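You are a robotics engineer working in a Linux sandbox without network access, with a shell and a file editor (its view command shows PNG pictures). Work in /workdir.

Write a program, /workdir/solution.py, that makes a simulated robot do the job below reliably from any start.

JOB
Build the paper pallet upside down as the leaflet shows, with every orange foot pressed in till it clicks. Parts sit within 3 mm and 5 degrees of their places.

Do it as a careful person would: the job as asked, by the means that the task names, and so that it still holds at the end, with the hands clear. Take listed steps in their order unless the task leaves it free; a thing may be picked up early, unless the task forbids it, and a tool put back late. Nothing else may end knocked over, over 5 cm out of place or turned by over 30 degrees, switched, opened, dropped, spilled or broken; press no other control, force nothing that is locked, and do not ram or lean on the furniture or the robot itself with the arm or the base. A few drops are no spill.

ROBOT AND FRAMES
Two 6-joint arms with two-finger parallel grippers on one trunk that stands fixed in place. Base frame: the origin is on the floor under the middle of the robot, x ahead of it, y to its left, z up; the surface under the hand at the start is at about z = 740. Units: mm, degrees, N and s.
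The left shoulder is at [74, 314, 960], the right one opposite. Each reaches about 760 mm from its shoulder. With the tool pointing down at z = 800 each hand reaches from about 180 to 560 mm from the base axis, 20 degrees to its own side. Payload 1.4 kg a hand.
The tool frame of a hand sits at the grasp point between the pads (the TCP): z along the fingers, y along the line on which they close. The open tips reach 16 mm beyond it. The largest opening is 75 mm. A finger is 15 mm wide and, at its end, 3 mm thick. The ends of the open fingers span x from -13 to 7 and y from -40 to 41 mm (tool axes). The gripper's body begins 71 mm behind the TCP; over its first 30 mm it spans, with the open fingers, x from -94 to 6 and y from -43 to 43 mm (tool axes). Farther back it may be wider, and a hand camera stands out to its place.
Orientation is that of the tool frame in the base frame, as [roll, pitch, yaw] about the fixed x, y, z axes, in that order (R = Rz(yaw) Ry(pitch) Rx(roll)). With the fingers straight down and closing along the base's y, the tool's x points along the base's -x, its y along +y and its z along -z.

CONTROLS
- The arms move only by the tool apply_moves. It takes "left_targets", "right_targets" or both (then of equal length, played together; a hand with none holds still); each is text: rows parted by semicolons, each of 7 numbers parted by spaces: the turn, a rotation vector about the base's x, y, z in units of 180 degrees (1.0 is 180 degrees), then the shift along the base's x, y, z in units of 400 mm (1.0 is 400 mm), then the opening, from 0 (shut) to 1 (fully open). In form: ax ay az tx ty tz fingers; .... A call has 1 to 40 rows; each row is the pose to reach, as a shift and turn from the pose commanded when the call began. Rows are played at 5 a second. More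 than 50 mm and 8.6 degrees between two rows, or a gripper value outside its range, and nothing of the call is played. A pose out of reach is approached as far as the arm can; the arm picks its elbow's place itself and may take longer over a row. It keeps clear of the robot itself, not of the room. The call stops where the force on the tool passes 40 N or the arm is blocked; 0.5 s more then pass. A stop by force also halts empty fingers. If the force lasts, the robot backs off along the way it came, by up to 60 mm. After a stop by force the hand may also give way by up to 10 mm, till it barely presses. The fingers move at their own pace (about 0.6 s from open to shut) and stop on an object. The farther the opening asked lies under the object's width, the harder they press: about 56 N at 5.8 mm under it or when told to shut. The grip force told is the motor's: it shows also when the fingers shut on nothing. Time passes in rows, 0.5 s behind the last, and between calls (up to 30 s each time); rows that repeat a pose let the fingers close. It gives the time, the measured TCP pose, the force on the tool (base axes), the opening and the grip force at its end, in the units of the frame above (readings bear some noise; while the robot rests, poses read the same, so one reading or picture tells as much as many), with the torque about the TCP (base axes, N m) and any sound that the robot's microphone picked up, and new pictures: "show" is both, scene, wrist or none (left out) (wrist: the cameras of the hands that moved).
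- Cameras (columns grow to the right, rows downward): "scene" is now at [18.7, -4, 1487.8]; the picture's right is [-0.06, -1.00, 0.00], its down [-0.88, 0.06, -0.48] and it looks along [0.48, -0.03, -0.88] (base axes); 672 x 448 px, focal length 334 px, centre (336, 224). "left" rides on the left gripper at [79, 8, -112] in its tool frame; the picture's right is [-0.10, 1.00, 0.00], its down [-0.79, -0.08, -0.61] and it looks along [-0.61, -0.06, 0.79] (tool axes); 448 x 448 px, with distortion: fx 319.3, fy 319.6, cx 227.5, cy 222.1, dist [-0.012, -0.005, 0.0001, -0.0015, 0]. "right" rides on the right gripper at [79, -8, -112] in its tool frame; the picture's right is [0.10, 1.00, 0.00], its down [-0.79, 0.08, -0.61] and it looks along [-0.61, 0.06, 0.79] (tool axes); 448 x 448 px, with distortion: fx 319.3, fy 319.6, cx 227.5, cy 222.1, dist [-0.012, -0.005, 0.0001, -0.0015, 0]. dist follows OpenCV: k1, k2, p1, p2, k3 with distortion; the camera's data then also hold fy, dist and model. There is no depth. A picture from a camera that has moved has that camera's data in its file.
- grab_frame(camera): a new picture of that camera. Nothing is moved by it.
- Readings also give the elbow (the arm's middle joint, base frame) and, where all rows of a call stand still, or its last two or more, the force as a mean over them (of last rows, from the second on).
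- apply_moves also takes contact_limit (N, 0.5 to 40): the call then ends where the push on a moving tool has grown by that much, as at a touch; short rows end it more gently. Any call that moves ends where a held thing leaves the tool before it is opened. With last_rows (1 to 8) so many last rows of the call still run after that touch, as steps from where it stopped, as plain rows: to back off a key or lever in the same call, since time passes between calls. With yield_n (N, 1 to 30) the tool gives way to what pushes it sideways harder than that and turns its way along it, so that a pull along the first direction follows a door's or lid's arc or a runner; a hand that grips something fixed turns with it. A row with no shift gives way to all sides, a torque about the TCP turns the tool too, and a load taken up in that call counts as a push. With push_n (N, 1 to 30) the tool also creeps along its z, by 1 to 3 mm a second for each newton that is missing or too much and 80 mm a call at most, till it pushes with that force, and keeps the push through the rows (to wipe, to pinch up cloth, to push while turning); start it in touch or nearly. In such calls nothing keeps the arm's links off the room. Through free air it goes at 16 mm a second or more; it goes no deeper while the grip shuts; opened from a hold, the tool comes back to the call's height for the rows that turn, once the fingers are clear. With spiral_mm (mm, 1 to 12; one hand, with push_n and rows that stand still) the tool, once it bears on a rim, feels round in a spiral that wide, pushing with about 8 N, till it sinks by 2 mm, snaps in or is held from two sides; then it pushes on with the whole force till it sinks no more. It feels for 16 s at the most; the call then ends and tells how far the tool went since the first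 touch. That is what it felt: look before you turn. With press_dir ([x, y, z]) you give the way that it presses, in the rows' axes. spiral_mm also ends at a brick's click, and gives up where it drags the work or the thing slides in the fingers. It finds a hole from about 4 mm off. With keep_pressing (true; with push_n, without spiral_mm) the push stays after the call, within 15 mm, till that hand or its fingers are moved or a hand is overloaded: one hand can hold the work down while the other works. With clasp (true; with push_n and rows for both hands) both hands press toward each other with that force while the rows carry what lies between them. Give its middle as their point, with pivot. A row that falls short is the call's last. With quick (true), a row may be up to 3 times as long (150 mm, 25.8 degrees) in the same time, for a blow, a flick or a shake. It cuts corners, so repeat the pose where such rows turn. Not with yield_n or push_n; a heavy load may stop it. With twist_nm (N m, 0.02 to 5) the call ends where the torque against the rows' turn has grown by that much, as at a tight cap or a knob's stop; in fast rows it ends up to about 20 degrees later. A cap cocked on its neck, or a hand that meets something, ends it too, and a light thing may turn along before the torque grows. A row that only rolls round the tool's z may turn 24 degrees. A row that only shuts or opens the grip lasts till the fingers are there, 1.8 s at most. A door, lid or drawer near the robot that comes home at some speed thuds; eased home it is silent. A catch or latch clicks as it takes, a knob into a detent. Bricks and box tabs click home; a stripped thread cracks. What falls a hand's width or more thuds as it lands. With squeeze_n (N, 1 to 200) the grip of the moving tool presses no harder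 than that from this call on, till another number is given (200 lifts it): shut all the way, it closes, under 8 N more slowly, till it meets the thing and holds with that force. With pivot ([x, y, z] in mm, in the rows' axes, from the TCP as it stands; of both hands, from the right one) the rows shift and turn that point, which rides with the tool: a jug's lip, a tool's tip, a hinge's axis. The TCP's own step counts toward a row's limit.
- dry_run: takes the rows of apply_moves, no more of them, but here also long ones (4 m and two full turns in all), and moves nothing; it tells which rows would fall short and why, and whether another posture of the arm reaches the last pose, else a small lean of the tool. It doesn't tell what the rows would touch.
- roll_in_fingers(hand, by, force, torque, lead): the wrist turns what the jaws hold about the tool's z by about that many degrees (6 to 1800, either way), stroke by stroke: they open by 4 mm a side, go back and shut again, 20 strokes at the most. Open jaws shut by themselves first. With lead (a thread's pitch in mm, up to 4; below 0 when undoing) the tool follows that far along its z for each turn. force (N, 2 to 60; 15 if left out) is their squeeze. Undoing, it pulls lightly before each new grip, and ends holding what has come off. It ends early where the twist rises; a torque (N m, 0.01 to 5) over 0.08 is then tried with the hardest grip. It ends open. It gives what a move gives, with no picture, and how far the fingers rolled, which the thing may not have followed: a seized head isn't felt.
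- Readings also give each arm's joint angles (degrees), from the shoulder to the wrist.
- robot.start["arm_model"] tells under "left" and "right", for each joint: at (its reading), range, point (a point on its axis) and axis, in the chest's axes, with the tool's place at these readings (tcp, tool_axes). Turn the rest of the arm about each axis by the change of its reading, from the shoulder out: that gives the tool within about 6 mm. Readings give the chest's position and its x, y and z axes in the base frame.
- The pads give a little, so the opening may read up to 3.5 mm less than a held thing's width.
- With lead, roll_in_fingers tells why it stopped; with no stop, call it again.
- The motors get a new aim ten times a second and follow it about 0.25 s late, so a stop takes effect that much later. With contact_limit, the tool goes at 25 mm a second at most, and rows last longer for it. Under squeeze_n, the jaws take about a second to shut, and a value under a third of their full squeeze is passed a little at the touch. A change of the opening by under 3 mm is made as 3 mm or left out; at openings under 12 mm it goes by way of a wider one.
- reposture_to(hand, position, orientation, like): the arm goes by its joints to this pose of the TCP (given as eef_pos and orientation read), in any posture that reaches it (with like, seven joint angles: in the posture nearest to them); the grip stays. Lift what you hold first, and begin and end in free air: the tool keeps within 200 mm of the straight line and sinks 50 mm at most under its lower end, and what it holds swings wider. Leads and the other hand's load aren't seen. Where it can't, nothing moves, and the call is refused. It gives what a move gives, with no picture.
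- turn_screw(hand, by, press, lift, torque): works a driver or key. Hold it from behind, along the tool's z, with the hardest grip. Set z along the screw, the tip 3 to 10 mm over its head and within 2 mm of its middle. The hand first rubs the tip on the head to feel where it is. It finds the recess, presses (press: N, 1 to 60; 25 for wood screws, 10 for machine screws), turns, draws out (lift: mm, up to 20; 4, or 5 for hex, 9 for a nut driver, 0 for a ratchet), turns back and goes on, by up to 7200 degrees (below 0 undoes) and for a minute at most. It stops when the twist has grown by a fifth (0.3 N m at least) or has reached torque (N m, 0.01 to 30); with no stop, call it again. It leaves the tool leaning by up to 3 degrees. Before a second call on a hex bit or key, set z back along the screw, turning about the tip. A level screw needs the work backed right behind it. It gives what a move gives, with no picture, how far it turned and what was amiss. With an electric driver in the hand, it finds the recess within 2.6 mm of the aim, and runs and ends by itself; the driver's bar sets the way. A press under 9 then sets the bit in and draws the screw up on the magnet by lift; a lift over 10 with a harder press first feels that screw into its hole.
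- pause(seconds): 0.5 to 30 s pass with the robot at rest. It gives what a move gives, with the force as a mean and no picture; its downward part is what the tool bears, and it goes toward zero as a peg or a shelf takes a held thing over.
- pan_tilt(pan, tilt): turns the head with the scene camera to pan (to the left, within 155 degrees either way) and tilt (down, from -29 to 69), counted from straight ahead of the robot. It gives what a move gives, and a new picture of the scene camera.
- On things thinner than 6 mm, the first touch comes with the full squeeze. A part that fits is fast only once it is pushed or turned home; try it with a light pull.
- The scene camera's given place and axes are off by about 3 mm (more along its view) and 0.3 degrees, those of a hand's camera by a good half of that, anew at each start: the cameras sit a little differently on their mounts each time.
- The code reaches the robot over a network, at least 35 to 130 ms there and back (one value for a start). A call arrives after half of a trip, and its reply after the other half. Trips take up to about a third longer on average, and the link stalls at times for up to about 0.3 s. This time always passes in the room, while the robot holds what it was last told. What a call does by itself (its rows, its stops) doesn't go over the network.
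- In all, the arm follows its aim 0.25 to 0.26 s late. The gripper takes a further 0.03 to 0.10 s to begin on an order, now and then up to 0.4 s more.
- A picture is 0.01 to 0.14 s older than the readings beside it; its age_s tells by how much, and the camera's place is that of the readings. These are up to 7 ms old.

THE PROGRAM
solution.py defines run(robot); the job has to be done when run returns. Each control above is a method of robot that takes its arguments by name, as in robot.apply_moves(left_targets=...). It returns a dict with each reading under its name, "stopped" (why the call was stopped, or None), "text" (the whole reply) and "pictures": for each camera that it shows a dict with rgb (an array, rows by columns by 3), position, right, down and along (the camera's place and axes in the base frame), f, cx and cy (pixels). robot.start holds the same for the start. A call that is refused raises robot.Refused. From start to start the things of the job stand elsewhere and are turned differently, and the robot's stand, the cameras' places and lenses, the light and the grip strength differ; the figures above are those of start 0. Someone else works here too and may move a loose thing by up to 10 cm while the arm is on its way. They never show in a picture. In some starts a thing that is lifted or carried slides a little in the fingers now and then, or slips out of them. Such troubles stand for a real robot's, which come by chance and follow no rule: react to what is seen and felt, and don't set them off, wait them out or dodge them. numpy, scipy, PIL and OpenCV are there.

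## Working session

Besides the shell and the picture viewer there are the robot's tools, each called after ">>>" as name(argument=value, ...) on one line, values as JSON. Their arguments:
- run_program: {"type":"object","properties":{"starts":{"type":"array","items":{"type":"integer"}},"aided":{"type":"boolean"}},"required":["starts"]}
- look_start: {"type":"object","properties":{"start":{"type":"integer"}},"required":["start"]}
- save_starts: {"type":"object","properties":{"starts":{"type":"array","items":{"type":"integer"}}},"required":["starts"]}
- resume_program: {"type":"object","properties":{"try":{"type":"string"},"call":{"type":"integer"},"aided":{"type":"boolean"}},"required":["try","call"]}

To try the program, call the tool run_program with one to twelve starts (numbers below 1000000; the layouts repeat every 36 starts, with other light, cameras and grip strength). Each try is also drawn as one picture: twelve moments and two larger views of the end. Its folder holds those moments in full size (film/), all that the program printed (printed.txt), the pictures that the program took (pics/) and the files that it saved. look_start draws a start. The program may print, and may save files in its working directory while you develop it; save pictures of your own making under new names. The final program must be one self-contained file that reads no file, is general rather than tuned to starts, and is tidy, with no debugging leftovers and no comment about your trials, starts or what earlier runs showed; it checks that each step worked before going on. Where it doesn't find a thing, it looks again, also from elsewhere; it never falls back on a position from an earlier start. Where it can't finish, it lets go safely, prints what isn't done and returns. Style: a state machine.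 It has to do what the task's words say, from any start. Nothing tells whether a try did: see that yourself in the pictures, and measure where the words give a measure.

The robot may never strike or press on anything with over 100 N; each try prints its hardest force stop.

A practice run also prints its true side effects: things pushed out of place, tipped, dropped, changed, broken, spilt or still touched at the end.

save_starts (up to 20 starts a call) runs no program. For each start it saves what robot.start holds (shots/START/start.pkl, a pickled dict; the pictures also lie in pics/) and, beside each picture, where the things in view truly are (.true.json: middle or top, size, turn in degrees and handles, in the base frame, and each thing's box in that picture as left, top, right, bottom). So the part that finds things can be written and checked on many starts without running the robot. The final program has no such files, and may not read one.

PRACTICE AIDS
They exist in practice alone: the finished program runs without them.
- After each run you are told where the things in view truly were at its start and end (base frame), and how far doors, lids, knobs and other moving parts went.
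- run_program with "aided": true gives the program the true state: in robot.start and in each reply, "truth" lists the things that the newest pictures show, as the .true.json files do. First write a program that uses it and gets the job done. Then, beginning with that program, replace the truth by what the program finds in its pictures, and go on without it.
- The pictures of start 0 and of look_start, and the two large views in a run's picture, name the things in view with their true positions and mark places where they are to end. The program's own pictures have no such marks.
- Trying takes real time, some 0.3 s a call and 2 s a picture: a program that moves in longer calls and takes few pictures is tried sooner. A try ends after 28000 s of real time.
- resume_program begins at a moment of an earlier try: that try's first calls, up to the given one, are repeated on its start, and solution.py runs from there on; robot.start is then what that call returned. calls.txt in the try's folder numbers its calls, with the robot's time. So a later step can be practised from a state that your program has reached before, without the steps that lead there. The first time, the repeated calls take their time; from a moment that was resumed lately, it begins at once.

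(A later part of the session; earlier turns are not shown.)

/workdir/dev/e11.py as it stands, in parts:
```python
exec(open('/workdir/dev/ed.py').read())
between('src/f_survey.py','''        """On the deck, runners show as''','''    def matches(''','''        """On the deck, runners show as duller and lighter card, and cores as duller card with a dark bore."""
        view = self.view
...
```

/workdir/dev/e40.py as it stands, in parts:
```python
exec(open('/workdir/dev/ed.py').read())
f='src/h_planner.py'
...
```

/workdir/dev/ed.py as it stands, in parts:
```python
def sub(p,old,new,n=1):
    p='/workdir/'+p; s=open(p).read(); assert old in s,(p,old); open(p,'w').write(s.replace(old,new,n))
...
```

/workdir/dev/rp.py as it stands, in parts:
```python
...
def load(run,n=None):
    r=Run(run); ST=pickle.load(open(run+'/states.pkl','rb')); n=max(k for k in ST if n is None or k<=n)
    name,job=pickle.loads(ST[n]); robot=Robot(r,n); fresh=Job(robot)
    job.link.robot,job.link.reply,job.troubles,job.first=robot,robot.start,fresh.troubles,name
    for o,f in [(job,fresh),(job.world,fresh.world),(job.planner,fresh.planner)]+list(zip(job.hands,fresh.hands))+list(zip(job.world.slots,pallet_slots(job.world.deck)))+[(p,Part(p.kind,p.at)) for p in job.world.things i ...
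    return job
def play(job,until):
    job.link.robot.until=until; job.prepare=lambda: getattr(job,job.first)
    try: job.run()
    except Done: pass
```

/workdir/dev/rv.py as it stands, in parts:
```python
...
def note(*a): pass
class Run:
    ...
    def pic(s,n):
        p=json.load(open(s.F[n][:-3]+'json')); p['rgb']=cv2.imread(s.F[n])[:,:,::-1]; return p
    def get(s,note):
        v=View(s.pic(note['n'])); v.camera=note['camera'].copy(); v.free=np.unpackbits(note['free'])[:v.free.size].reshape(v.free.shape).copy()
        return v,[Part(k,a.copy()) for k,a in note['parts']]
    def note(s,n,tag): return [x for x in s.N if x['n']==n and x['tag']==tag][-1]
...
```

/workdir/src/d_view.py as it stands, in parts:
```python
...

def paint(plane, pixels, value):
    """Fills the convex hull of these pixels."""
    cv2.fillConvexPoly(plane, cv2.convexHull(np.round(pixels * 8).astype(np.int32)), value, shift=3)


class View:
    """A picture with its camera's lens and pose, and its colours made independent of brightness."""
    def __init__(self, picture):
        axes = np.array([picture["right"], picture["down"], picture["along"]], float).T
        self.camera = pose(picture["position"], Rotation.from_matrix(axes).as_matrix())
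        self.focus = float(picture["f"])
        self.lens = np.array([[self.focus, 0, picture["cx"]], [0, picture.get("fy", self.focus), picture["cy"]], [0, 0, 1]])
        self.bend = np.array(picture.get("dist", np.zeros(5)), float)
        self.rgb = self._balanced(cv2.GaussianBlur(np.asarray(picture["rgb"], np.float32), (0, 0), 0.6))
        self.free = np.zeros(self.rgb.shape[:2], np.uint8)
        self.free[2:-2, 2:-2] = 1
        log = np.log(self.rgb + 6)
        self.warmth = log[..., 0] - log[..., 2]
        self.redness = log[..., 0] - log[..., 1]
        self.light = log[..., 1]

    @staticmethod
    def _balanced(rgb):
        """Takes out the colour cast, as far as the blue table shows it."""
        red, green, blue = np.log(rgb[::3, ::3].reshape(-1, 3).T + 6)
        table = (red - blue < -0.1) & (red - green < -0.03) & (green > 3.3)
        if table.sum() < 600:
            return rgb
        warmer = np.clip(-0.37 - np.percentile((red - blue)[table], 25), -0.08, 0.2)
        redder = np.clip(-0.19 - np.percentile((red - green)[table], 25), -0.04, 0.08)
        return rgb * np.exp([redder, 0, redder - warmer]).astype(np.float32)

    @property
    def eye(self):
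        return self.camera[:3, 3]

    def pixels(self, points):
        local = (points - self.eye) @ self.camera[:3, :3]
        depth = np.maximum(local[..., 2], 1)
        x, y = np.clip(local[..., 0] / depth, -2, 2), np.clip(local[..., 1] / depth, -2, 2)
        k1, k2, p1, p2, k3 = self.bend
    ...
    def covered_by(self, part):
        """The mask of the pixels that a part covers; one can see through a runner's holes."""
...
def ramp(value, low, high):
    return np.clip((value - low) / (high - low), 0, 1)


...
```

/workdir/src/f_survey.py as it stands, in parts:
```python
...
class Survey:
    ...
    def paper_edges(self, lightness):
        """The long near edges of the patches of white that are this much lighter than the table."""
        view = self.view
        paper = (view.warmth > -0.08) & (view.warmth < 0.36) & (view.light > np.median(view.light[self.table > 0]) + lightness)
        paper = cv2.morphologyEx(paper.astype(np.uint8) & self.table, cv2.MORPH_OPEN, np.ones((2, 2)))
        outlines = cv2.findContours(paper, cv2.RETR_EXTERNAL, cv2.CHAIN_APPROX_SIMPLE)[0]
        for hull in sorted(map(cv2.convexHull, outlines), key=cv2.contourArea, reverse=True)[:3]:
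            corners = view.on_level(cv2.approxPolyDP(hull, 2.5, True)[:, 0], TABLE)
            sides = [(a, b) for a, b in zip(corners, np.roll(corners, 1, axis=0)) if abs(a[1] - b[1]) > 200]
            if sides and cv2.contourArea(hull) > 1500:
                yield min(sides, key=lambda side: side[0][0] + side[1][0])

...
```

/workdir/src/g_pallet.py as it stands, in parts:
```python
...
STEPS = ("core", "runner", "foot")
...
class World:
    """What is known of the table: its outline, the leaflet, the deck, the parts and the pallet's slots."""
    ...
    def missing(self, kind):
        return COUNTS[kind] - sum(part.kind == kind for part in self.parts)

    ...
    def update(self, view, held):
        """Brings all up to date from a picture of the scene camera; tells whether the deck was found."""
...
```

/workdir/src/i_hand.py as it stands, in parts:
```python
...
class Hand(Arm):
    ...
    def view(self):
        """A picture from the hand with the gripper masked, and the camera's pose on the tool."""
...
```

View /workdir/dev/a.png

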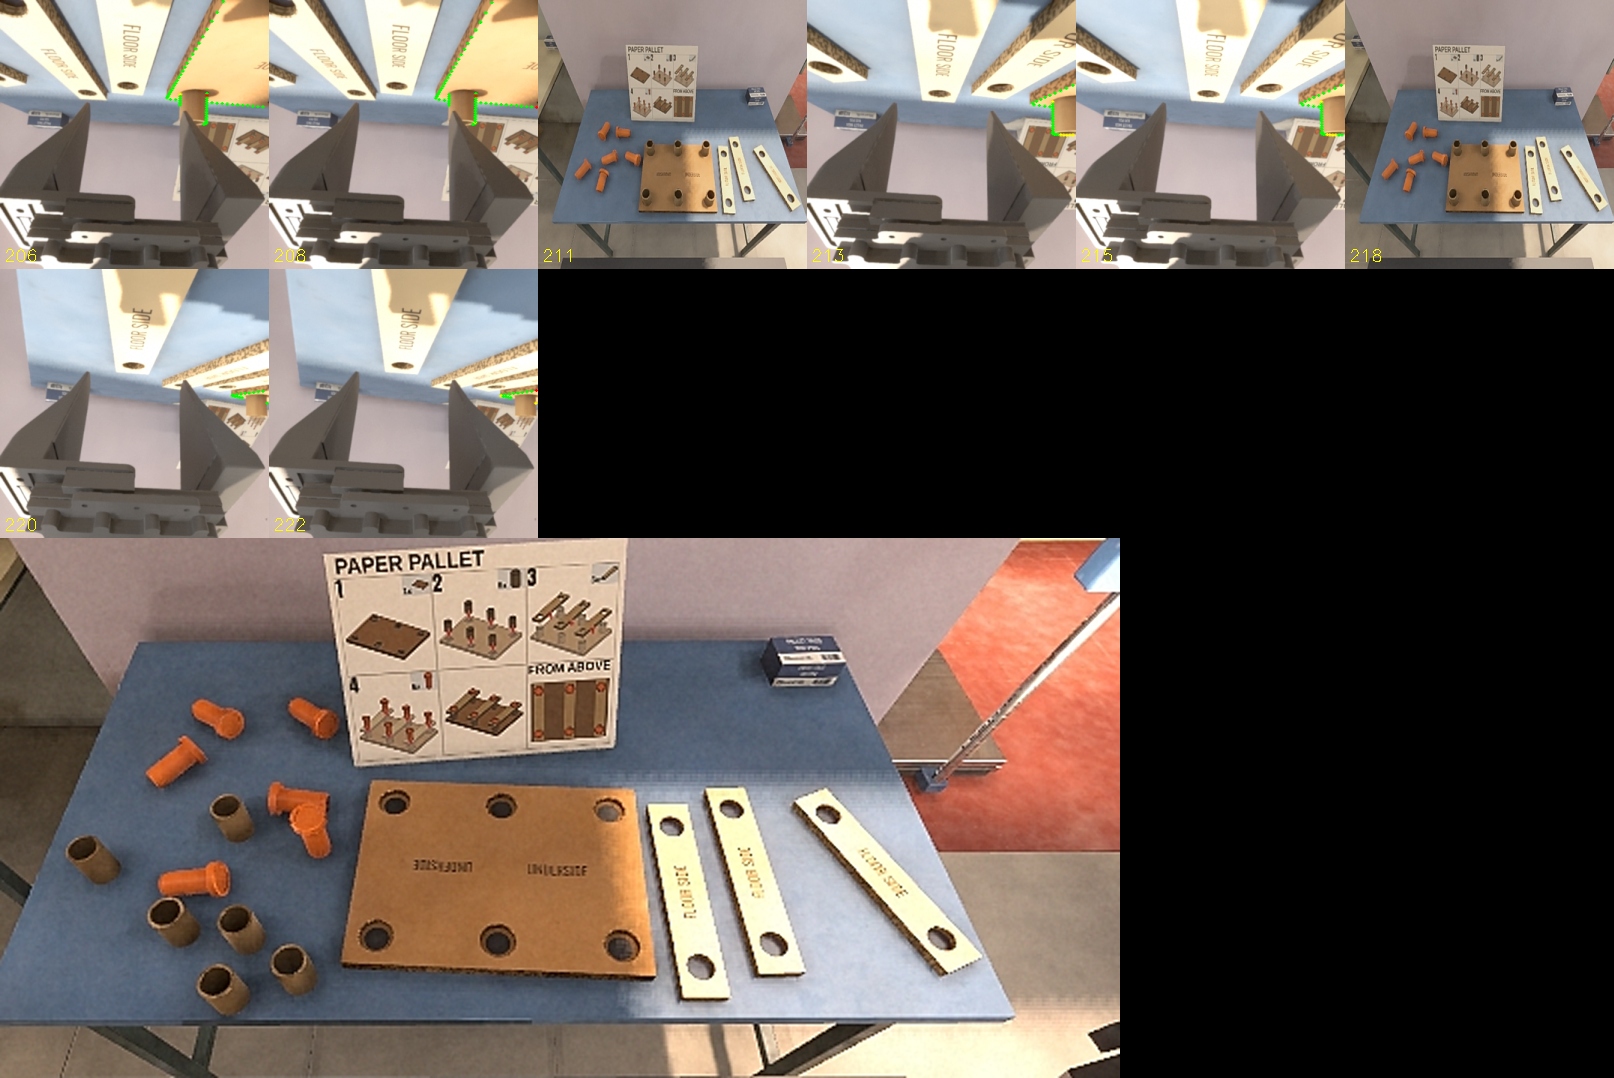

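```bash
cd /workdir && ls shots | wc -l; ls shots | sort -n | tr '\n' ' '; cat dev/s5.py; cat dev/lib.py | head -40; sed -n 190,300p src/d_view.py
```

```text
36
0 1 2 3 4 5 6 7 8 9 10 11 12 13 14 15 16 17 18 19 20 21 22 23 24 25 26 27 28 29 30 31 32 33 34 35 # first surveys of all stored pictures against the truth
exec(open('/workdir/dev/rv.py').read())
D=pickle.load(open('data/scenes.pkl','rb')); pics=[(str(s),D[s]['pic'],D[s]['truth']) for s in sorted(D)]
for run in sorted(glob.glob('runs/0[2-9]*_*')):
    r=Run(run)
    if r.C[3][2].get('truth'): pics.append((run[5:],r.pic(4),r.C[3][2]['truth']))
for name,p,truth in pics[int(sys.argv[1])::2]:
    w=World(); w.update(View(p),[]); note=[]
    for t in truth:
        c=[q for q in w.things if q.kind==t['name'][7:]]; d=min([np.linalg.norm(q.place-t['centre']) for q in c] or [999])
        if d>11: note.append('%s %s off %.0f'%(t['name'][7:],t['centre'],d))
    if note or any(map(w.missing,STEPS)): print(name,[w.missing(k) for k in STEPS],note)
import glob,pickle,sys,json
for f in sorted(glob.glob('/workdir/src/*.py')): exec(compile(open(f).read(),f,'exec'))
np.set_printoptions(precision=2,suppress=True,linewidth=160)
VERB=False
def say(*a):
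    if VERB: print(*a)
def note(*a): pass
                continue
            points, normals, kinds = points[keep], normals[keep], kinds[keep]
            keep = np.ones(len(points), bool)
            for other in self.parts + self.screens:
                if other is not part:
                    alike = other.kind == part.kind and part.kind != "runner"
                    keep &= ~other.hides(eye, points, -0.5 if other.kind == "deck" else 1.5, np.inf if alike else -2.5)
            speeds = np.zeros((len(points), len(self.amounts), 3))
            for freedom, span in zip(self.freedoms, self.spans):
                if freedom.parts is None:
                    speeds[:, span] = -freedom.velocities(points)
                elif part in freedom.parts:
                    speeds[:, span] = freedom.velocities(points)
            found.append([a[keep] for a in (points, normals, kinds, np.full(len(points), number), speeds)])
        if sum(len(f[0]) for f in found) < 6:
            return None
        return [np.concatenate(column) for column in zip(*found)]

    def search(self, blur=3.0, rounds=6):
        """Finds the rough match from far off, by the colours on either side of the edges."""
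        view, random = self.view, np.random.default_rng(0)
        planes = np.dstack([ramp(view.warmth, 0.15, 0.45) * ramp(view.redness, 0.62, 0.5), ramp(view.redness, 0.45, 0.6),
                            0.7 * view.light]).astype(np.float32)
        weights = {WARM: (1, 0, 0.2), BRIGHT: (0.3, 0, 0.8), DISC: (1, 0, 0), ORANGE: (0, 1, 0),
                   GLOSS: (0, 1, 0.3), PALE: (0.5, 0, 0.8), TUBE: (1, 0, 0), BORE: (0, 0, 0.8)}
        weights = np.array([weights[kind] for kind in EDGE_KINDS], np.float32)
        best = self.amounts[None] + random.normal(size=(900, len(self.amounts)))
        best[0] = self.amounts
        for round_ in range(rounds):
            edges = self.visible_edges()
            if edges is None:
                return self
            points, normals, kinds, _, speeds = edges
            width = max(1.0, blur * 0.8 ** round_)
            soft = cv2.GaussianBlur(planes, (0, 0), width * 0.7)
            out = unit(view.pixels(points + 0.1 * normals) - view.pixels(points)) * (width + 0.5)
            at = view.pixels(points + np.tensordot(best - self.amounts, speeds, (1, 1)))
            step = ((view.sample(soft, at - out) - view.sample(soft, at + out)) * weights[kinds]).sum(axis=2)
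            score = (np.clip(step, -0.3, 0.7) * (view.sees(at - out) & view.sees(at + out))).sum(axis=1)
            best = best[np.argsort(0.25 * (best ** 2).sum(axis=1) - score)[:16]]
            self.apply(best[0])
            picks = random.integers(0, 16, (3, 250))
            best = np.vstack([best, best[picks[0]] + 0.6 * (best[picks[1]] - best[picks[2]])
                              + random.normal(size=(250, len(self.amounts))) * 0.25 * 0.6 ** round_])
        return self

    def refine(self, reaches=(6, 4, 3, 2, 2)):
        """Robust least squares on the edges found within these numbers of pixels."""
        prior = np.eye(len(self.amounts))
        for reach in reaches:
            edges = self.visible_edges()
            if edges is None:
                self.shown[:], self.matched[:], self.doubt = 0, 0, prior
                break
            points, normals, kinds, owners, speeds = edges
            found, offsets = self.view.edge_offsets(points, normals, kinds, reach)
            scale = self.view.focus / np.linalg.norm(points - self.view.eye, axis=1)
            slopes = (speeds * normals[:, None]).sum(axis=2) * scale[:, None]
            step = np.zeros(len(self.amounts))
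            for width in (reach, reach * 0.6, reach * 0.4, max(reach * 0.3, 1.0)):
                weight = found / (1 + ((offsets - slopes @ step) / width) ** 2) ** 2 / self.EDGE_NOISE ** 2
                self.doubt = np.linalg.inv(slopes.T @ (slopes * weight[:, None]) + prior)
                step = self.doubt @ (slopes.T @ (weight * offsets) - self.amounts)
            self.apply(self.amounts + step)
            good = found & (np.abs(offsets - slopes @ step) < 1.0)
            behind = self.view.sample(self.view.warmth, self.view.pixels(points + 3 * normals / scale[:, None]))
            telling = np.where((kinds == TUBE) & (behind > 0.15), 0.3, 1)
            self.shown = np.bincount(owners, telling, len(self.parts))
            self.matched = np.bincount(owners, telling * good, len(self.parts))
            self.debug = (points, normals, kinds, owners, found, offsets - slopes @ step)  #DEV
        return self

    def share(self, part):
        """The share of the part's visible edges that were matched."""
        number = self.parts.index(part)
        return self.matched[number] / max(self.shown[number], 8)

    def count(self, part):
        return self.matched[self.parts.index(part)]

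    def contradicts(self, part):
        """Whether much of the part should be in sight, and isn't there."""
        return self.shown[self.parts.index(part)] >= 25 and self.share(part) < 0.35

    def covariance(self, freedom):
        span = self.spans[self.freedoms.index(freedom)]
        return freedom.twists @ self.doubt[span, span] @ freedom.twists.T


def best_fit(view, part, freedoms, screens):
    """Fits one part with ever wider freedoms till it matches, searching for the last; gives the share matched."""
    start, best = part.at, (0.0, part.at)
    for freedom in freedoms:
        part.at = start
        fit = Fit(view, [part], [freedom], screens)
        share = (fit.search() if freedom is freedoms[-1] else fit).refine((5, 4, 3, 2, 2)).share(part)
        say("      fit", round(share, 2), fit.shown, twist_between(start, part.at))  #DEV
        if share > max(best[0] + 0.07, 0.6 if freedom is freedoms[-1] else 0.45):
            best = (share, part.at)
            note("part", view, fit)  #DEV
        if best[0] > 0.8:
            break
    part.at = best[1]
    return best[0]
```

>>> save_starts(starts=[120,121,122,123,124,125,126,127,128,129,130,131,132,133,134,135,136,137,138,139])

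```text
shots/120: start.pkl, pics/000_scene.true.json, pics/000_right.true.json, pics/000_left.true.json
shots/121: start.pkl, pics/000_scene.true.json, pics/000_right.true.json, pics/000_left.true.json
shots/122: start.pkl, pics/000_scene.true.json, pics/000_right.true.json, pics/000_left.true.json
shots/123: start.pkl, pics/000_scene.true.json, pics/000_right.true.json, pics/000_left.true.json
shots/124: start.pkl, pics/000_scene.true.json, pics/000_right.true.json, pics/000_left.true.json
shots/125: start.pkl, pics/000_scene.true.json, pics/000_right.true.json, pics/000_left.true.json
shots/126: start.pkl, pics/000_scene.true.json, pics/000_right.true.json, pics/000_left.true.json
shots/127: start.pkl, pics/000_scene.true.json, pics/000_right.true.json, pics/000_left.true.json
shots/128: start.pkl, pics/000_scene.true.json, pics/000_right.true.json, pics/000_left.true.json
shots/129: start.pkl, pics/000_scene.true.json, pics/000_right.true.json, pics/000_left.true.json
shots/130: start.pkl, pics/000_scene.true.json, pics/000_right.true.json, pics/000_left.true.json
shots/131: start.pkl, pics/000_scene.true.json, pics/000_right.true.json, pics/000_left.true.json
shots/132: start.pkl, pics/000_scene.true.json, pics/000_right.true.json, pics/000_left.true.json
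shots/133: start.pkl, pics/000_scene.true.json, pics/000_right.true.json, pics/000_left.true.json
shots/134: start.pkl, pics/000_scene.true.json, pics/000_right.true.json, pics/000_left.true.json
shots/135: start.pkl, pics/000_scene.true.json, pics/000_right.true.json, pics/000_left.true.json
shots/136: start.pkl, pics/000_scene.true.json, pics/000_right.true.json, pics/000_left.true.json
shots/137: start.pkl, pics/000_scene.true.json, pics/000_right.true.json, pics/000_left.true.json
shots/138: start.pkl, pics/000_scene.true.json, pics/000_right.true.json, pics/000_left.true.json
shots/139: start.pkl, pics/000_scene.true.json, pics/000_right.true.json, pics/000_left.true.json
```

>>> save_starts(starts=[140,141,142,143,144,145,146,147,148,149,150,151,152,153,154,155,156,157,158,159])

```text
shots/140: start.pkl, pics/000_scene.true.json, pics/000_right.true.json, pics/000_left.true.json
shots/141: start.pkl, pics/000_scene.true.json, pics/000_right.true.json, pics/000_left.true.json
shots/142: start.pkl, pics/000_scene.true.json, pics/000_right.true.json, pics/000_left.true.json
shots/143: start.pkl, pics/000_scene.true.json, pics/000_right.true.json, pics/000_left.true.json
shots/144: start.pkl, pics/000_scene.true.json, pics/000_right.true.json, pics/000_left.true.json
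shots/145: start.pkl, pics/000_scene.true.json, pics/000_right.true.json, pics/000_left.true.json
shots/146: start.pkl, pics/000_scene.true.json, pics/000_right.true.json, pics/000_left.true.json
shots/147: start.pkl, pics/000_scene.true.json, pics/000_right.true.json, pics/000_left.true.json
shots/148: start.pkl, pics/000_scene.true.json, pics/000_right.true.json, pics/000_left.true.json
shots/149: start.pkl, pics/000_scene.true.json, pics/000_right.true.json, pics/000_left.true.json
shots/150: start.pkl, pics/000_scene.true.json, pics/000_right.true.json, pics/000_left.true.json
shots/151: start.pkl, pics/000_scene.true.json, pics/000_right.true.json, pics/000_left.true.json
shots/152: start.pkl, pics/000_scene.true.json, pics/000_right.true.json, pics/000_left.true.json
shots/153: start.pkl, pics/000_scene.true.json, pics/000_right.true.json, pics/000_left.true.json
shots/154: start.pkl, pics/000_scene.true.json, pics/000_right.true.json, pics/000_left.true.json
shots/155: start.pkl, pics/000_scene.true.json, pics/000_right.true.json, pics/000_left.true.json
shots/156: start.pkl, pics/000_scene.true.json, pics/000_right.true.json, pics/000_left.true.json
shots/157: start.pkl, pics/000_scene.true.json, pics/000_right.true.json, pics/000_left.true.json
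shots/158: start.pkl, pics/000_scene.true.json, pics/000_right.true.json, pics/000_left.true.json
shots/159: start.pkl, pics/000_scene.true.json, pics/000_right.true.json, pics/000_left.true.json
```

>>> save_starts(starts=[160,161,162,163,164,165,166,167,168,169,170,171,172,173,174,175,176,177,178,179])

```text
shots/160: start.pkl, pics/000_scene.true.json, pics/000_right.true.json, pics/000_left.true.json
shots/161: start.pkl, pics/000_scene.true.json, pics/000_right.true.json, pics/000_left.true.json
shots/162: start.pkl, pics/000_scene.true.json, pics/000_right.true.json, pics/000_left.true.json
shots/163: start.pkl, pics/000_scene.true.json, pics/000_right.true.json, pics/000_left.true.json
shots/164: start.pkl, pics/000_scene.true.json, pics/000_right.true.json, pics/000_left.true.json
shots/165: start.pkl, pics/000_scene.true.json, pics/000_right.true.json, pics/000_left.true.json
shots/166: start.pkl, pics/000_scene.true.json, pics/000_right.true.json, pics/000_left.true.json
shots/167: start.pkl, pics/000_scene.true.json, pics/000_right.true.json, pics/000_left.true.json
shots/168: start.pkl, pics/000_scene.true.json, pics/000_right.true.json, pics/000_left.true.json
shots/169: start.pkl, pics/000_scene.true.json, pics/000_right.true.json, pics/000_left.true.json
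shots/170: start.pkl, pics/000_scene.true.json, pics/000_right.true.json, pics/000_left.true.json
shots/171: start.pkl, pics/000_scene.true.json, pics/000_right.true.json, pics/000_left.true.json
shots/172: start.pkl, pics/000_scene.true.json, pics/000_right.true.json, pics/000_left.true.json
shots/173: start.pkl, pics/000_scene.true.json, pics/000_right.true.json, pics/000_left.true.json
shots/174: start.pkl, pics/000_scene.true.json, pics/000_right.true.json, pics/000_left.true.json
shots/175: start.pkl, pics/000_scene.true.json, pics/000_right.true.json, pics/000_left.true.json
shots/176: start.pkl, pics/000_scene.true.json, pics/000_right.true.json, pics/000_left.true.json
shots/177: start.pkl, pics/000_scene.true.json, pics/000_right.true.json, pics/000_left.true.json
shots/178: start.pkl, pics/000_scene.true.json, pics/000_right.true.json, pics/000_left.true.json
shots/179: start.pkl, pics/000_scene.true.json, pics/000_right.true.json, pics/000_left.true.json
```

>>> save_starts(starts=[180,181,182,183,184,185,186,187,188,189,190,191,192,193,194,195,196,197,198,199])

```text
shots/180: start.pkl, pics/000_scene.true.json, pics/000_right.true.json, pics/000_left.true.json
shots/181: start.pkl, pics/000_scene.true.json, pics/000_right.true.json, pics/000_left.true.json
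shots/182: start.pkl, pics/000_scene.true.json, pics/000_right.true.json, pics/000_left.true.json
shots/183: start.pkl, pics/000_scene.true.json, pics/000_right.true.json, pics/000_left.true.json
shots/184: start.pkl, pics/000_scene.true.json, pics/000_right.true.json, pics/000_left.true.json
shots/185: start.pkl, pics/000_scene.true.json, pics/000_right.true.json, pics/000_left.true.json
shots/186: start.pkl, pics/000_scene.true.json, pics/000_right.true.json, pics/000_left.true.json
shots/187: start.pkl, pics/000_scene.true.json, pics/000_right.true.json, pics/000_left.true.json
shots/188: start.pkl, pics/000_scene.true.json, pics/000_right.true.json, pics/000_left.true.json
shots/189: start.pkl, pics/000_scene.true.json, pics/000_right.true.json, pics/000_left.true.json
shots/190: start.pkl, pics/000_scene.true.json, pics/000_right.true.json, pics/000_left.true.json
shots/191: start.pkl, pics/000_scene.true.json, pics/000_right.true.json, pics/000_left.true.json
shots/192: start.pkl, pics/000_scene.true.json, pics/000_right.true.json, pics/000_left.true.json
shots/193: start.pkl, pics/000_scene.true.json, pics/000_right.true.json, pics/000_left.true.json
shots/194: start.pkl, pics/000_scene.true.json, pics/000_right.true.json, pics/000_left.true.json
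shots/195: start.pkl, pics/000_scene.true.json, pics/000_right.true.json, pics/000_left.true.json
shots/196: start.pkl, pics/000_scene.true.json, pics/000_right.true.json, pics/000_left.true.json
shots/197: start.pkl, pics/000_scene.true.json, pics/000_right.true.json, pics/000_left.true.json
shots/198: start.pkl, pics/000_scene.true.json, pics/000_right.true.json, pics/000_left.true.json
shots/199: start.pkl, pics/000_scene.true.json, pics/000_right.true.json, pics/000_left.true.json
```

```bash
cd /workdir && cat > dev/m1.py <<'E'
import cv2,numpy as np,sys
ims=[]
for s in range(int(sys.argv[1]),int(sys.argv[2])):
    im=cv2.imread('shots/%d/pics/000_scene.png'%s)[70:310,110:590]; im=cv2.resize(im,(180,90),interpolation=cv2.INTER_AREA); cv2.putText(im,str(s),(2,12),0,.4,(0,255,255),1); ims.append(im)
cv2.imwrite('dev/a.png',np.vstack([np.hstack(ims[i:i+10]) for i in range(0,len(ims),10)]))
E
python dev/m1.py 120 200
```

```text
(no output)
```

View /workdir/dev/a.png

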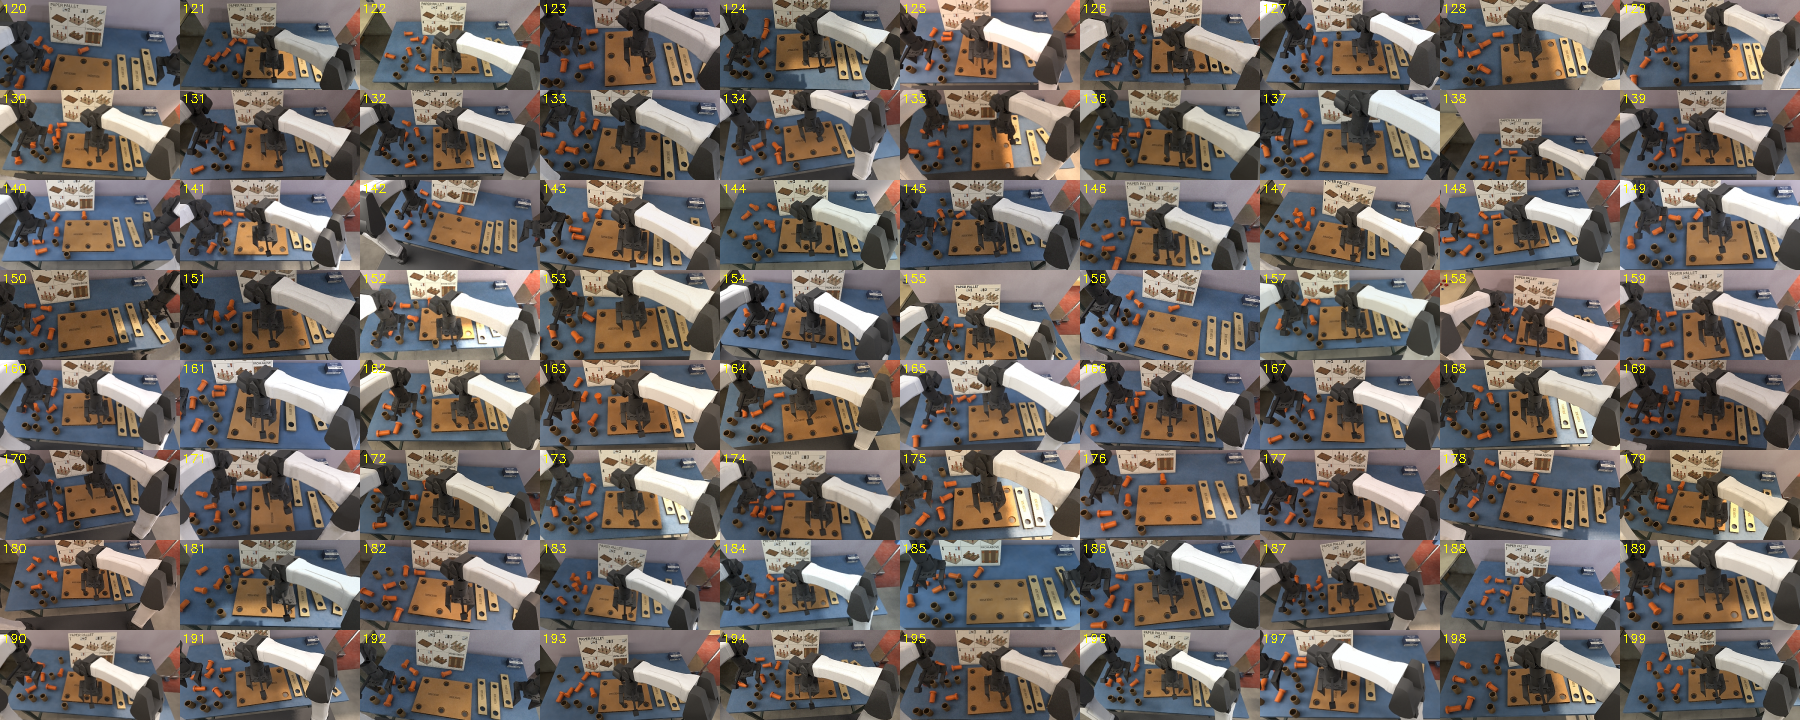

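```bash
cd /workdir && python - <<'E'
import cv2,numpy as np
ims=[]
for s in (135,152,168,175,179,141):
    im=cv2.imread('shots/%d/pics/000_scene.png'%s)[110:330,220:560]; im=cv2.resize(im,None,fx=1.6,fy=1.6,interpolation=cv2.INTER_CUBIC); cv2.putText(im,str(s),(2,12),0,.5,(0,255,255),1)
    r=cv2.resize(cv2.imread('shots/%d/pics/000_right.png'%s),(352,352),interpolation=cv2.INTER_AREA)
    ims.append(np.hstack([im,r]))
cv2.imwrite('dev/a.png',np.vstack([np.hstack(ims[i:i+2]) for i in range(0,len(ims),2)]))
E
cat dev/rv.py; ls data
```

```text
exec(open('/workdir/dev/lib.py').read())
def note(*a): pass
class Run:
    def __init__(s,d):
        s.d=d; s.N,s.C=pickle.load(open(d+'/notes.pkl','rb'))
        files=sorted([f for f in glob.glob(d+'/pics/*.png') if '/000_' not in f],key=lambda f:int(f.split('/')[-1].split('_')[0]))
        s.F=dict(zip([k+1 for k,c in enumerate(s.C) if c[0] in('grab_frame','pan_tilt')],files))
    def pic(s,n):
        p=json.load(open(s.F[n][:-3]+'json')); p['rgb']=cv2.imread(s.F[n])[:,:,::-1]; return p
    def get(s,note):
        v=View(s.pic(note['n'])); v.camera=note['camera'].copy(); v.free=np.unpackbits(note['free'])[:v.free.size].reshape(v.free.shape).copy()
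        return v,[Part(k,a.copy()) for k,a in note['parts']]
    def note(s,n,tag): return [x for x in s.N if x['n']==n and x['tag']==tag][-1]
def draw(v,fit,sc=2.0):
    im=np.clip(255*(v.rgb[:,:,::-1]/255)**.75,0,255).astype(np.uint8); im=cv2.resize(im,None,fx=sc,fy=sc,interpolation=cv2.INTER_CUBIC).copy()
    if hasattr(fit,'debug'):
        for p,fo,o in zip(v.pixels(fit.debug[0]),fit.debug[4],fit.debug[5]):
            cv2.circle(im,tuple(np.round(((p+.5)*sc-.5)*8).astype(int).tolist()),8,(0,0,255) if not fo else (0,255,255) if abs(o)>1 else (0,255,0),-1,cv2.LINE_AA,3)
    return im
def sheet(ims,n=None):
    n=n or min(len(ims),int(1800/ims[0].shape[1])); ims=list(ims)
    while len(ims)%n: ims.append(ims[0]*0)
    cv2.imwrite('/workdir/dev/a.png',np.vstack([np.hstack(ims[i:i+n]) for i in range(0,len(ims),n)]))
r6.pkl
scenes.pkl
stretch.pkl
swing.pkl
worlds.pkl
```

View /workdir/dev/a.png

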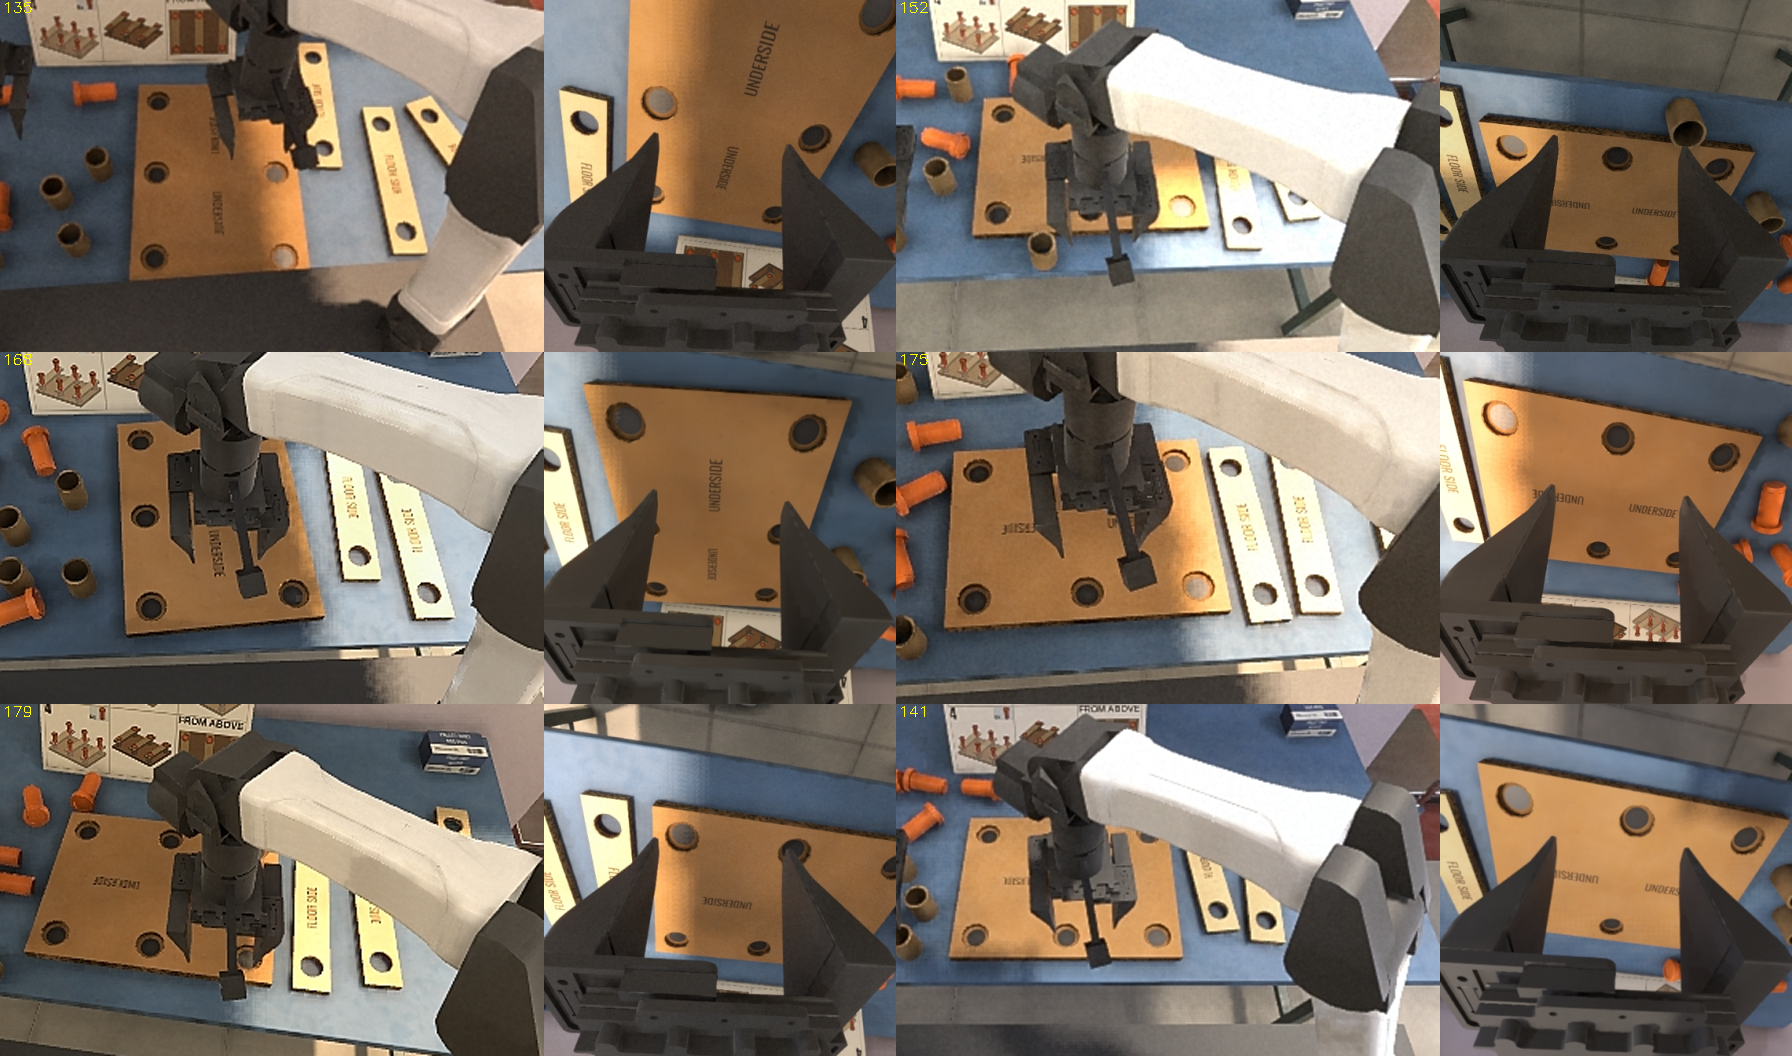

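```bash
cd /workdir && cat > dev/m2.py <<'E'
exec(open('/workdir/dev/rv.py').read())
def px(im,x,y): return np.median(im[y-2:y+3,x-2:x+3].reshape(-1,3),0).astype(int).tolist()
def sc(s,x,y): return px(cv2.imread('shots/%d/pics/000_scene.png'%s)[:,:,::-1],int(220+x/1.6),int(110+y/1.6))
for s,pts in {135:dict(runner=(398,205),table=(345,215),table2=(450,200),tab3=(335,250),deck=(285,215),floor=(283,256),shade=(60,130)),152:dict(runner=(342,205),table=(375,230),t2=(325,235),deck=(300,190),floor=(286,206),shade=(480,30),leaf=(60,60)),168:dict(runner=(355,170),table=(390,270),t2=(330,200),shade=(90,200)),175:dict(runner=(350,205),table=(440,290),t2=(340,285),deck=(310,210),floor=(302,235),shade=(100,290)),179:dict(runner=(312,230),table=(345,290),deck=(240,120))}.items():
    print(s,{k:sc(s,*p) for k,p in pts.items()})
r=Run('runs/033_start116')
im=r.pic(206)['rgb']; print({k:px(im,*p) for k,p in dict(runner=(225,20),runner2=(70,60),table=(140,60),t2=(290,60),deck=(430,60),core=(322,175)).items()})
im=r.pic(4)['rgb']; print(im.max(), np.bincount(im[...,0].ravel())[240:])
for s in (135,152,168,175): print(s,np.bincount(cv2.imread('shots/%d/pics/000_scene.png'%s)[200:330,400:560,2].ravel(),minlength=256)[236::2])
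E
python dev/m2.py; grep -n "warmth\|redness\|\.light\|\.rgb" src/[e-j]*.py | grep -v "^src/f_" | cut -c1-170
```

```text
135 {'runner': [255, 219, 146], 'table': [160, 164, 169], 'table2': [125, 113, 100], 'tab3': [160, 160, 165], 'deck': [240, 158, 85], 'floor': [164, 138, 112], 'shade': [64, 73, 82]}
152 {'runner': [255, 255, 255], 'table': [251, 255, 255], 't2': [148, 147, 147], 'deck': [255, 253, 148], 'floor': [255, 246, 218], 'shade': [222, 203, 202], 'leaf': [220, 204, 176]}
168 {'runner': [250, 251, 204], 'table': [188, 200, 209], 't2': [167, 169, 170], 'shade': [69, 83, 99]}
175 {'runner': [255, 255, 240], 'table': [223, 231, 234], 't2': [215, 219, 219], 'deck': [254, 215, 137], 'floor': [196, 169, 142], 'shade': [60, 72, 82]}
179 {'runner': [255, 255, 173], 'table': [183, 189, 187], 'deck': [82, 70, 50]}
{'runner': [255, 255, 237], 'runner2': [255, 255, 231], 'table': [159, 172, 183], 't2': [160, 173, 185], 'deck': [255, 237, 160], 'core': [135, 91, 53]}
255 [180 142 156 129 124 129 104  59  29  21  10   8   7   4   0  40]
135 [ 35  32  41  63  93 131 134 155 196 251]
152 [131 115 130 139 189 258 304 285 352 426]
168 [ 11  13  11  18  16 163 420 239  80  45]
175 [ 26  25  27  28  23  25  43  65 224 504]
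src/g_pallet.py:78:        light, redness = view.sample(view.light, pixels), view.sample(view.redness, pixels)
src/g_pallet.py:79:        return "hole" if light[0] < np.median(light[1:]) - 1.05 else "foot" if redness[0] > 0.45 else None
```

```bash
cd /workdir && cat > dev/m3.py <<'E'
exec(open('/workdir/dev/rv.py').read())
r=Run('runs/033_start108')
pts=np.array([[600,-50,760.],[820,-350,740],[400,500,740],[440,-450,740]])
for n in [4]+[n for n in r.F if 185<n<194]:
    p=r.pic(n); v=View(p); px=v.pixels(pts).astype(int)
    print(n,r.C[n-1][0],[np.median(p['rgb'][y-2:y+3,x-2:x+3].reshape(-1,3),0).astype(int).tolist() if 2<x<670 and 2<y<445 else None for x,y in px], p['rgb'].mean().round())
for n in r.F:
    if 'right' in r.F[n] and n<215: im=r.pic(n)['rgb']; print(n,int(im.mean()),int(np.median(im[400:440,150:300])),end=' | ')
E
python dev/m3.py
```

```text
4 grab_frame [[79, 41, 22], [77, 88, 106], [89, 100, 118], [191, 196, 210]] 123.0
186 pan_tilt [[105, 73, 43], [80, 91, 109], [90, 102, 119], [195, 205, 219]] 122.0
187 grab_frame [[105, 73, 44], [80, 92, 109], [88, 101, 119], [193, 204, 218]] 122.0
188 pan_tilt [[104, 71, 40], [77, 88, 104], [92, 105, 122], [195, 203, 218]] 129.0
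189 grab_frame [[105, 71, 39], [77, 88, 104], [91, 103, 120], [192, 202, 216]] 129.0
190 pan_tilt [[111, 77, 46], [78, 89, 106], [88, 101, 118], [193, 203, 217]] 124.0
191 grab_frame [[113, 80, 49], [77, 88, 105], [90, 103, 119], [193, 202, 217]] 124.0
193 grab_frame [[77, 53, 29], [73, 84, 98], None, None] 84.0
6 89 50 | 8 106 61 | 10 84 42 | 129 87 38 | 131 83 35 | 137 78 31 | 139 87 44 | 141 91 51 | 143 92 46 | 146 86 42 | 150 110 35 | 152 106 37 | 156 122 42 | 158 95 37 | 160 75 31 | 162 82 35 | 164 74 30 | 166 91 38 | 168 81 33 | 170 86 36 | 172 78 32 | 174 79 33 | 176 85 36 | 178 82 36 | 180 78 34 | 183 82 32 | 196 88 41 | 198 93 36 | 200 115 38 | 203 109 42 | 205 112 45 | 209 113 42 | 211 79 38 | 213 78 41 | 
```

```bash
cd /workdir && cat > dev/m4.py <<'E'
exec(open('/workdir/dev/rv.py').read())
out={}
for run in sorted(glob.glob('runs/033_*')):
    r=Run(run)
    for n in [x for x in r.N if x['tag']=='part'][::3]:
        v,parts=r.get(n); p=parts[0]; raw=r.pic(n['n'])['rgb'].astype(float)
        m=cv2.erode(v.covered_by(p)&v.free,np.ones((7,7)))>0
        if m.sum()>100:
            c=np.median(raw[m],0); 
            if c[0]<235: out.setdefault(p.kind,[]).append(np.r_[c[0],np.log((c[0]+6)/(c[1]+6)),np.log((c[1]+6)/(c[2]+6))])
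            else: print(run[5:],n['n'],p.kind,c)
for k,v in out.items(): print(k,len(v),np.percentile(v,[5,50,95],axis=0).T.round(2).tolist())
E
python dev/m4.py
```

```text
033_start113 196 runner [240. 198. 146.]
033_start113 392 foot [248. 137.  81.]
033_start113 418 foot [254. 130.  54.]
033_start118 285 runner [237. 196. 142.]
033_start118 401 foot [236. 123.  53.]
033_start119 300 foot [235. 128.  53.]
core 170 [[50.0, 77.0, 109.55], [0.21, 0.28, 0.35], [0.33, 0.43, 0.51]]
runner 96 [[113.5, 170.0, 209.25], [0.14, 0.19, 0.28], [0.28, 0.35, 0.43]]
foot 175 [[70.8, 144.0, 213.0], [0.6, 0.72, 0.77], [0.48, 0.82, 0.99]]
```

```bash
cd /workdir && python - <<'E'
exec(open('/workdir/dev/ed.py').read())
sub('src/d_view.py','''        self.rgb = self._balanced(cv2.GaussianBlur(np.asarray(picture["rgb"], np.float32), (0, 0), 0.6))
''','''        raw = cv2.GaussianBlur(np.asarray(picture["rgb"], np.float32), (0, 0), 0.6)
        self.rgb, self.burnt = self._balanced(self._unclipped(raw)), raw[..., 1] > CLIPPING[0]
''')
sub('src/d_view.py','''    @staticmethod
    def _balanced''','''    @staticmethod
    def _unclipped(rgb):
        """Guesses the red and the green of sunlit card and plastic, where they are too bright for the camera."""
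        red, green, blue = rgb.transpose(2, 0, 1)
        clipped = ramp(red, *CLIPPING) * ramp(red - blue, -5, 1)
        green = green + clipped * ramp(green, *CLIPPING) * np.maximum(1.4 * blue - green, 0)
        redness = np.interp(np.log((green + 6) / (blue + 6)), [0, 0.35, 0.6, 0.8], [0, 0.19, 0.4, 0.7])
        red = red + clipped * np.maximum(green * np.exp(redness) - red, 0)
        return np.dstack([red, green, blue]).astype(np.float32)

    @staticmethod
    def _balanced''')
sub('src/d_view.py','''def paint(plane''','''CLIPPING = (230, 244)


def paint(plane''')
sub('src/d_view.py','''pictures

CLIPPING''','''pictures

CLIPPING''')
sub('src/f_survey.py','''        paper = (view.warmth > -0.08) & (view.warmth < 0.36) & (view.light > np.median(view.light[self.table > 0]) + lightness)
''','''        white = (view.warmth > -0.08) & ((view.warmth < 0.36) | view.burnt)
        paper = white & (view.light > np.median(view.light[self.table > 0]) + lightness)
''')
E
cat > dev/m5.py <<'E'
# survey of given runs' first pictures
exec(open('/workdir/dev/rv.py').read())
VERB=True
for run in sys.argv[1:]:
    r=Run(run); w=World(); w.update(View(r.pic(4)),[]); truth=r.C[3][2]['truth']; note=[]
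    for t in truth:
        c=[q for q in w.things if q.kind==t['name'][7:]]; d=min([np.linalg.norm(q.place-t['centre']) for q in c] or [999])
        if d>11: note.append('%s %s off %.0f'%(t['name'][7:],t['centre'],d))
    print(run,[w.missing(k) for k in STEPS],note)
E
python dev/m5.py runs/033_start108 runs/033_start116 | grep -v "found foot\|found core"; cat > dev/m6.py <<'E'
exec(open('/workdir/dev/rp.py').read())
VERB=True
job=load('runs/033_start116',204); play(job,208)
E
python dev/m6.py | cut -c1-150
```

```text
deck 0.017011131073900287 0.9538461538461539
found runner [ 439.26 -291.91  748.  ] [0. 0. 1.] 0.94
found runner [ 471.16 -390.1   748.  ] [0. 0. 1.] 0.92
found runner [ 470.34 -572.73  748.  ] [0. 0. 1.] 0.92
runs/033_start108 [0, 0, 0] []
deck 0.018014371806970075 0.9409448818897638
found runner [ 475.89 -283.8   768.  ] [0. 0. 1.] 0.88
found runner [ 536.78 -386.17  748.  ] [0. 0. 1.] 0.93
found runner [ 494.31 -569.45  748.  ] [0. 0. 1.] 0.94
runs/033_start116 [0, 0, 0] ['runner [485.0, -293.0, 748.0] off 24']
== <lambda>
== plan
PLAN runner right [ 474.34 -283.83  768.  ] -> [493.12 136.76 812.  ] slot a-15 l-45 s0 k0 2.5
== sight
   look d36/36 r117/121 c13/14 [ 1.   -0.22  0.9   0.17 -0.11 -0.03]
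   refound 0.8485258132219314 (array([ 486.84, -291.43,  748.  ]), array([0., 0., 1.]))
== take
   found [ 12.5   -7.61 -20.     0.     0.    -0.11] gap 4.3
Trouble: a runner lies otherwise than planned
TROUBLE a runner lies otherwise than planned
== recoverTraceback (most recent call last):
  File "/workdir/dev/m6.py", line 3, in <module>
    job=load('runs/033_start116',204); play(job,208)
                                       ~~~~^^^^^^^^^
  File "<string>", line 33, in play
  File "/workdir/src/j_job.py", line 27, in run
    state = state()
  File "/workdir/src/j_job.py", line 182, in recover
    hand.glide(raised(hand.tool, 40))
    ~~~~~~~~~~^^^^^^^^^^^^^^^^^^^^^^^
  File "/workdir/src/b_arm.py", line 223, in glide
    self.follow(self.line(self.tool, goal, step), free=free)
    ~~~~~~~~~~~^^^^^^^^^^^^^^^^^^^^^^^^^^^^^^^^^^^^^^^^^^^^^
  File "/workdir/src/b_arm.py", line 207, in follow
    self.play(aims + aims[-1:] * rest)
    ~~~~~~~~~^^^^^^^^^^^^^^^^^^^^^^^^^
  File "/workdir/src/b_arm.py", line 185, in play
    reply = self.link.call("apply_moves", **{self.side + "_targets": text}, **options)
  File "/workdir/src/b_arm.py", line 103, in call
    reply = getattr(self.robot, name)(**arguments)
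  File "<string>", line 18, in call
AssertionError: (207, 'pause', 'apply_moves')
```

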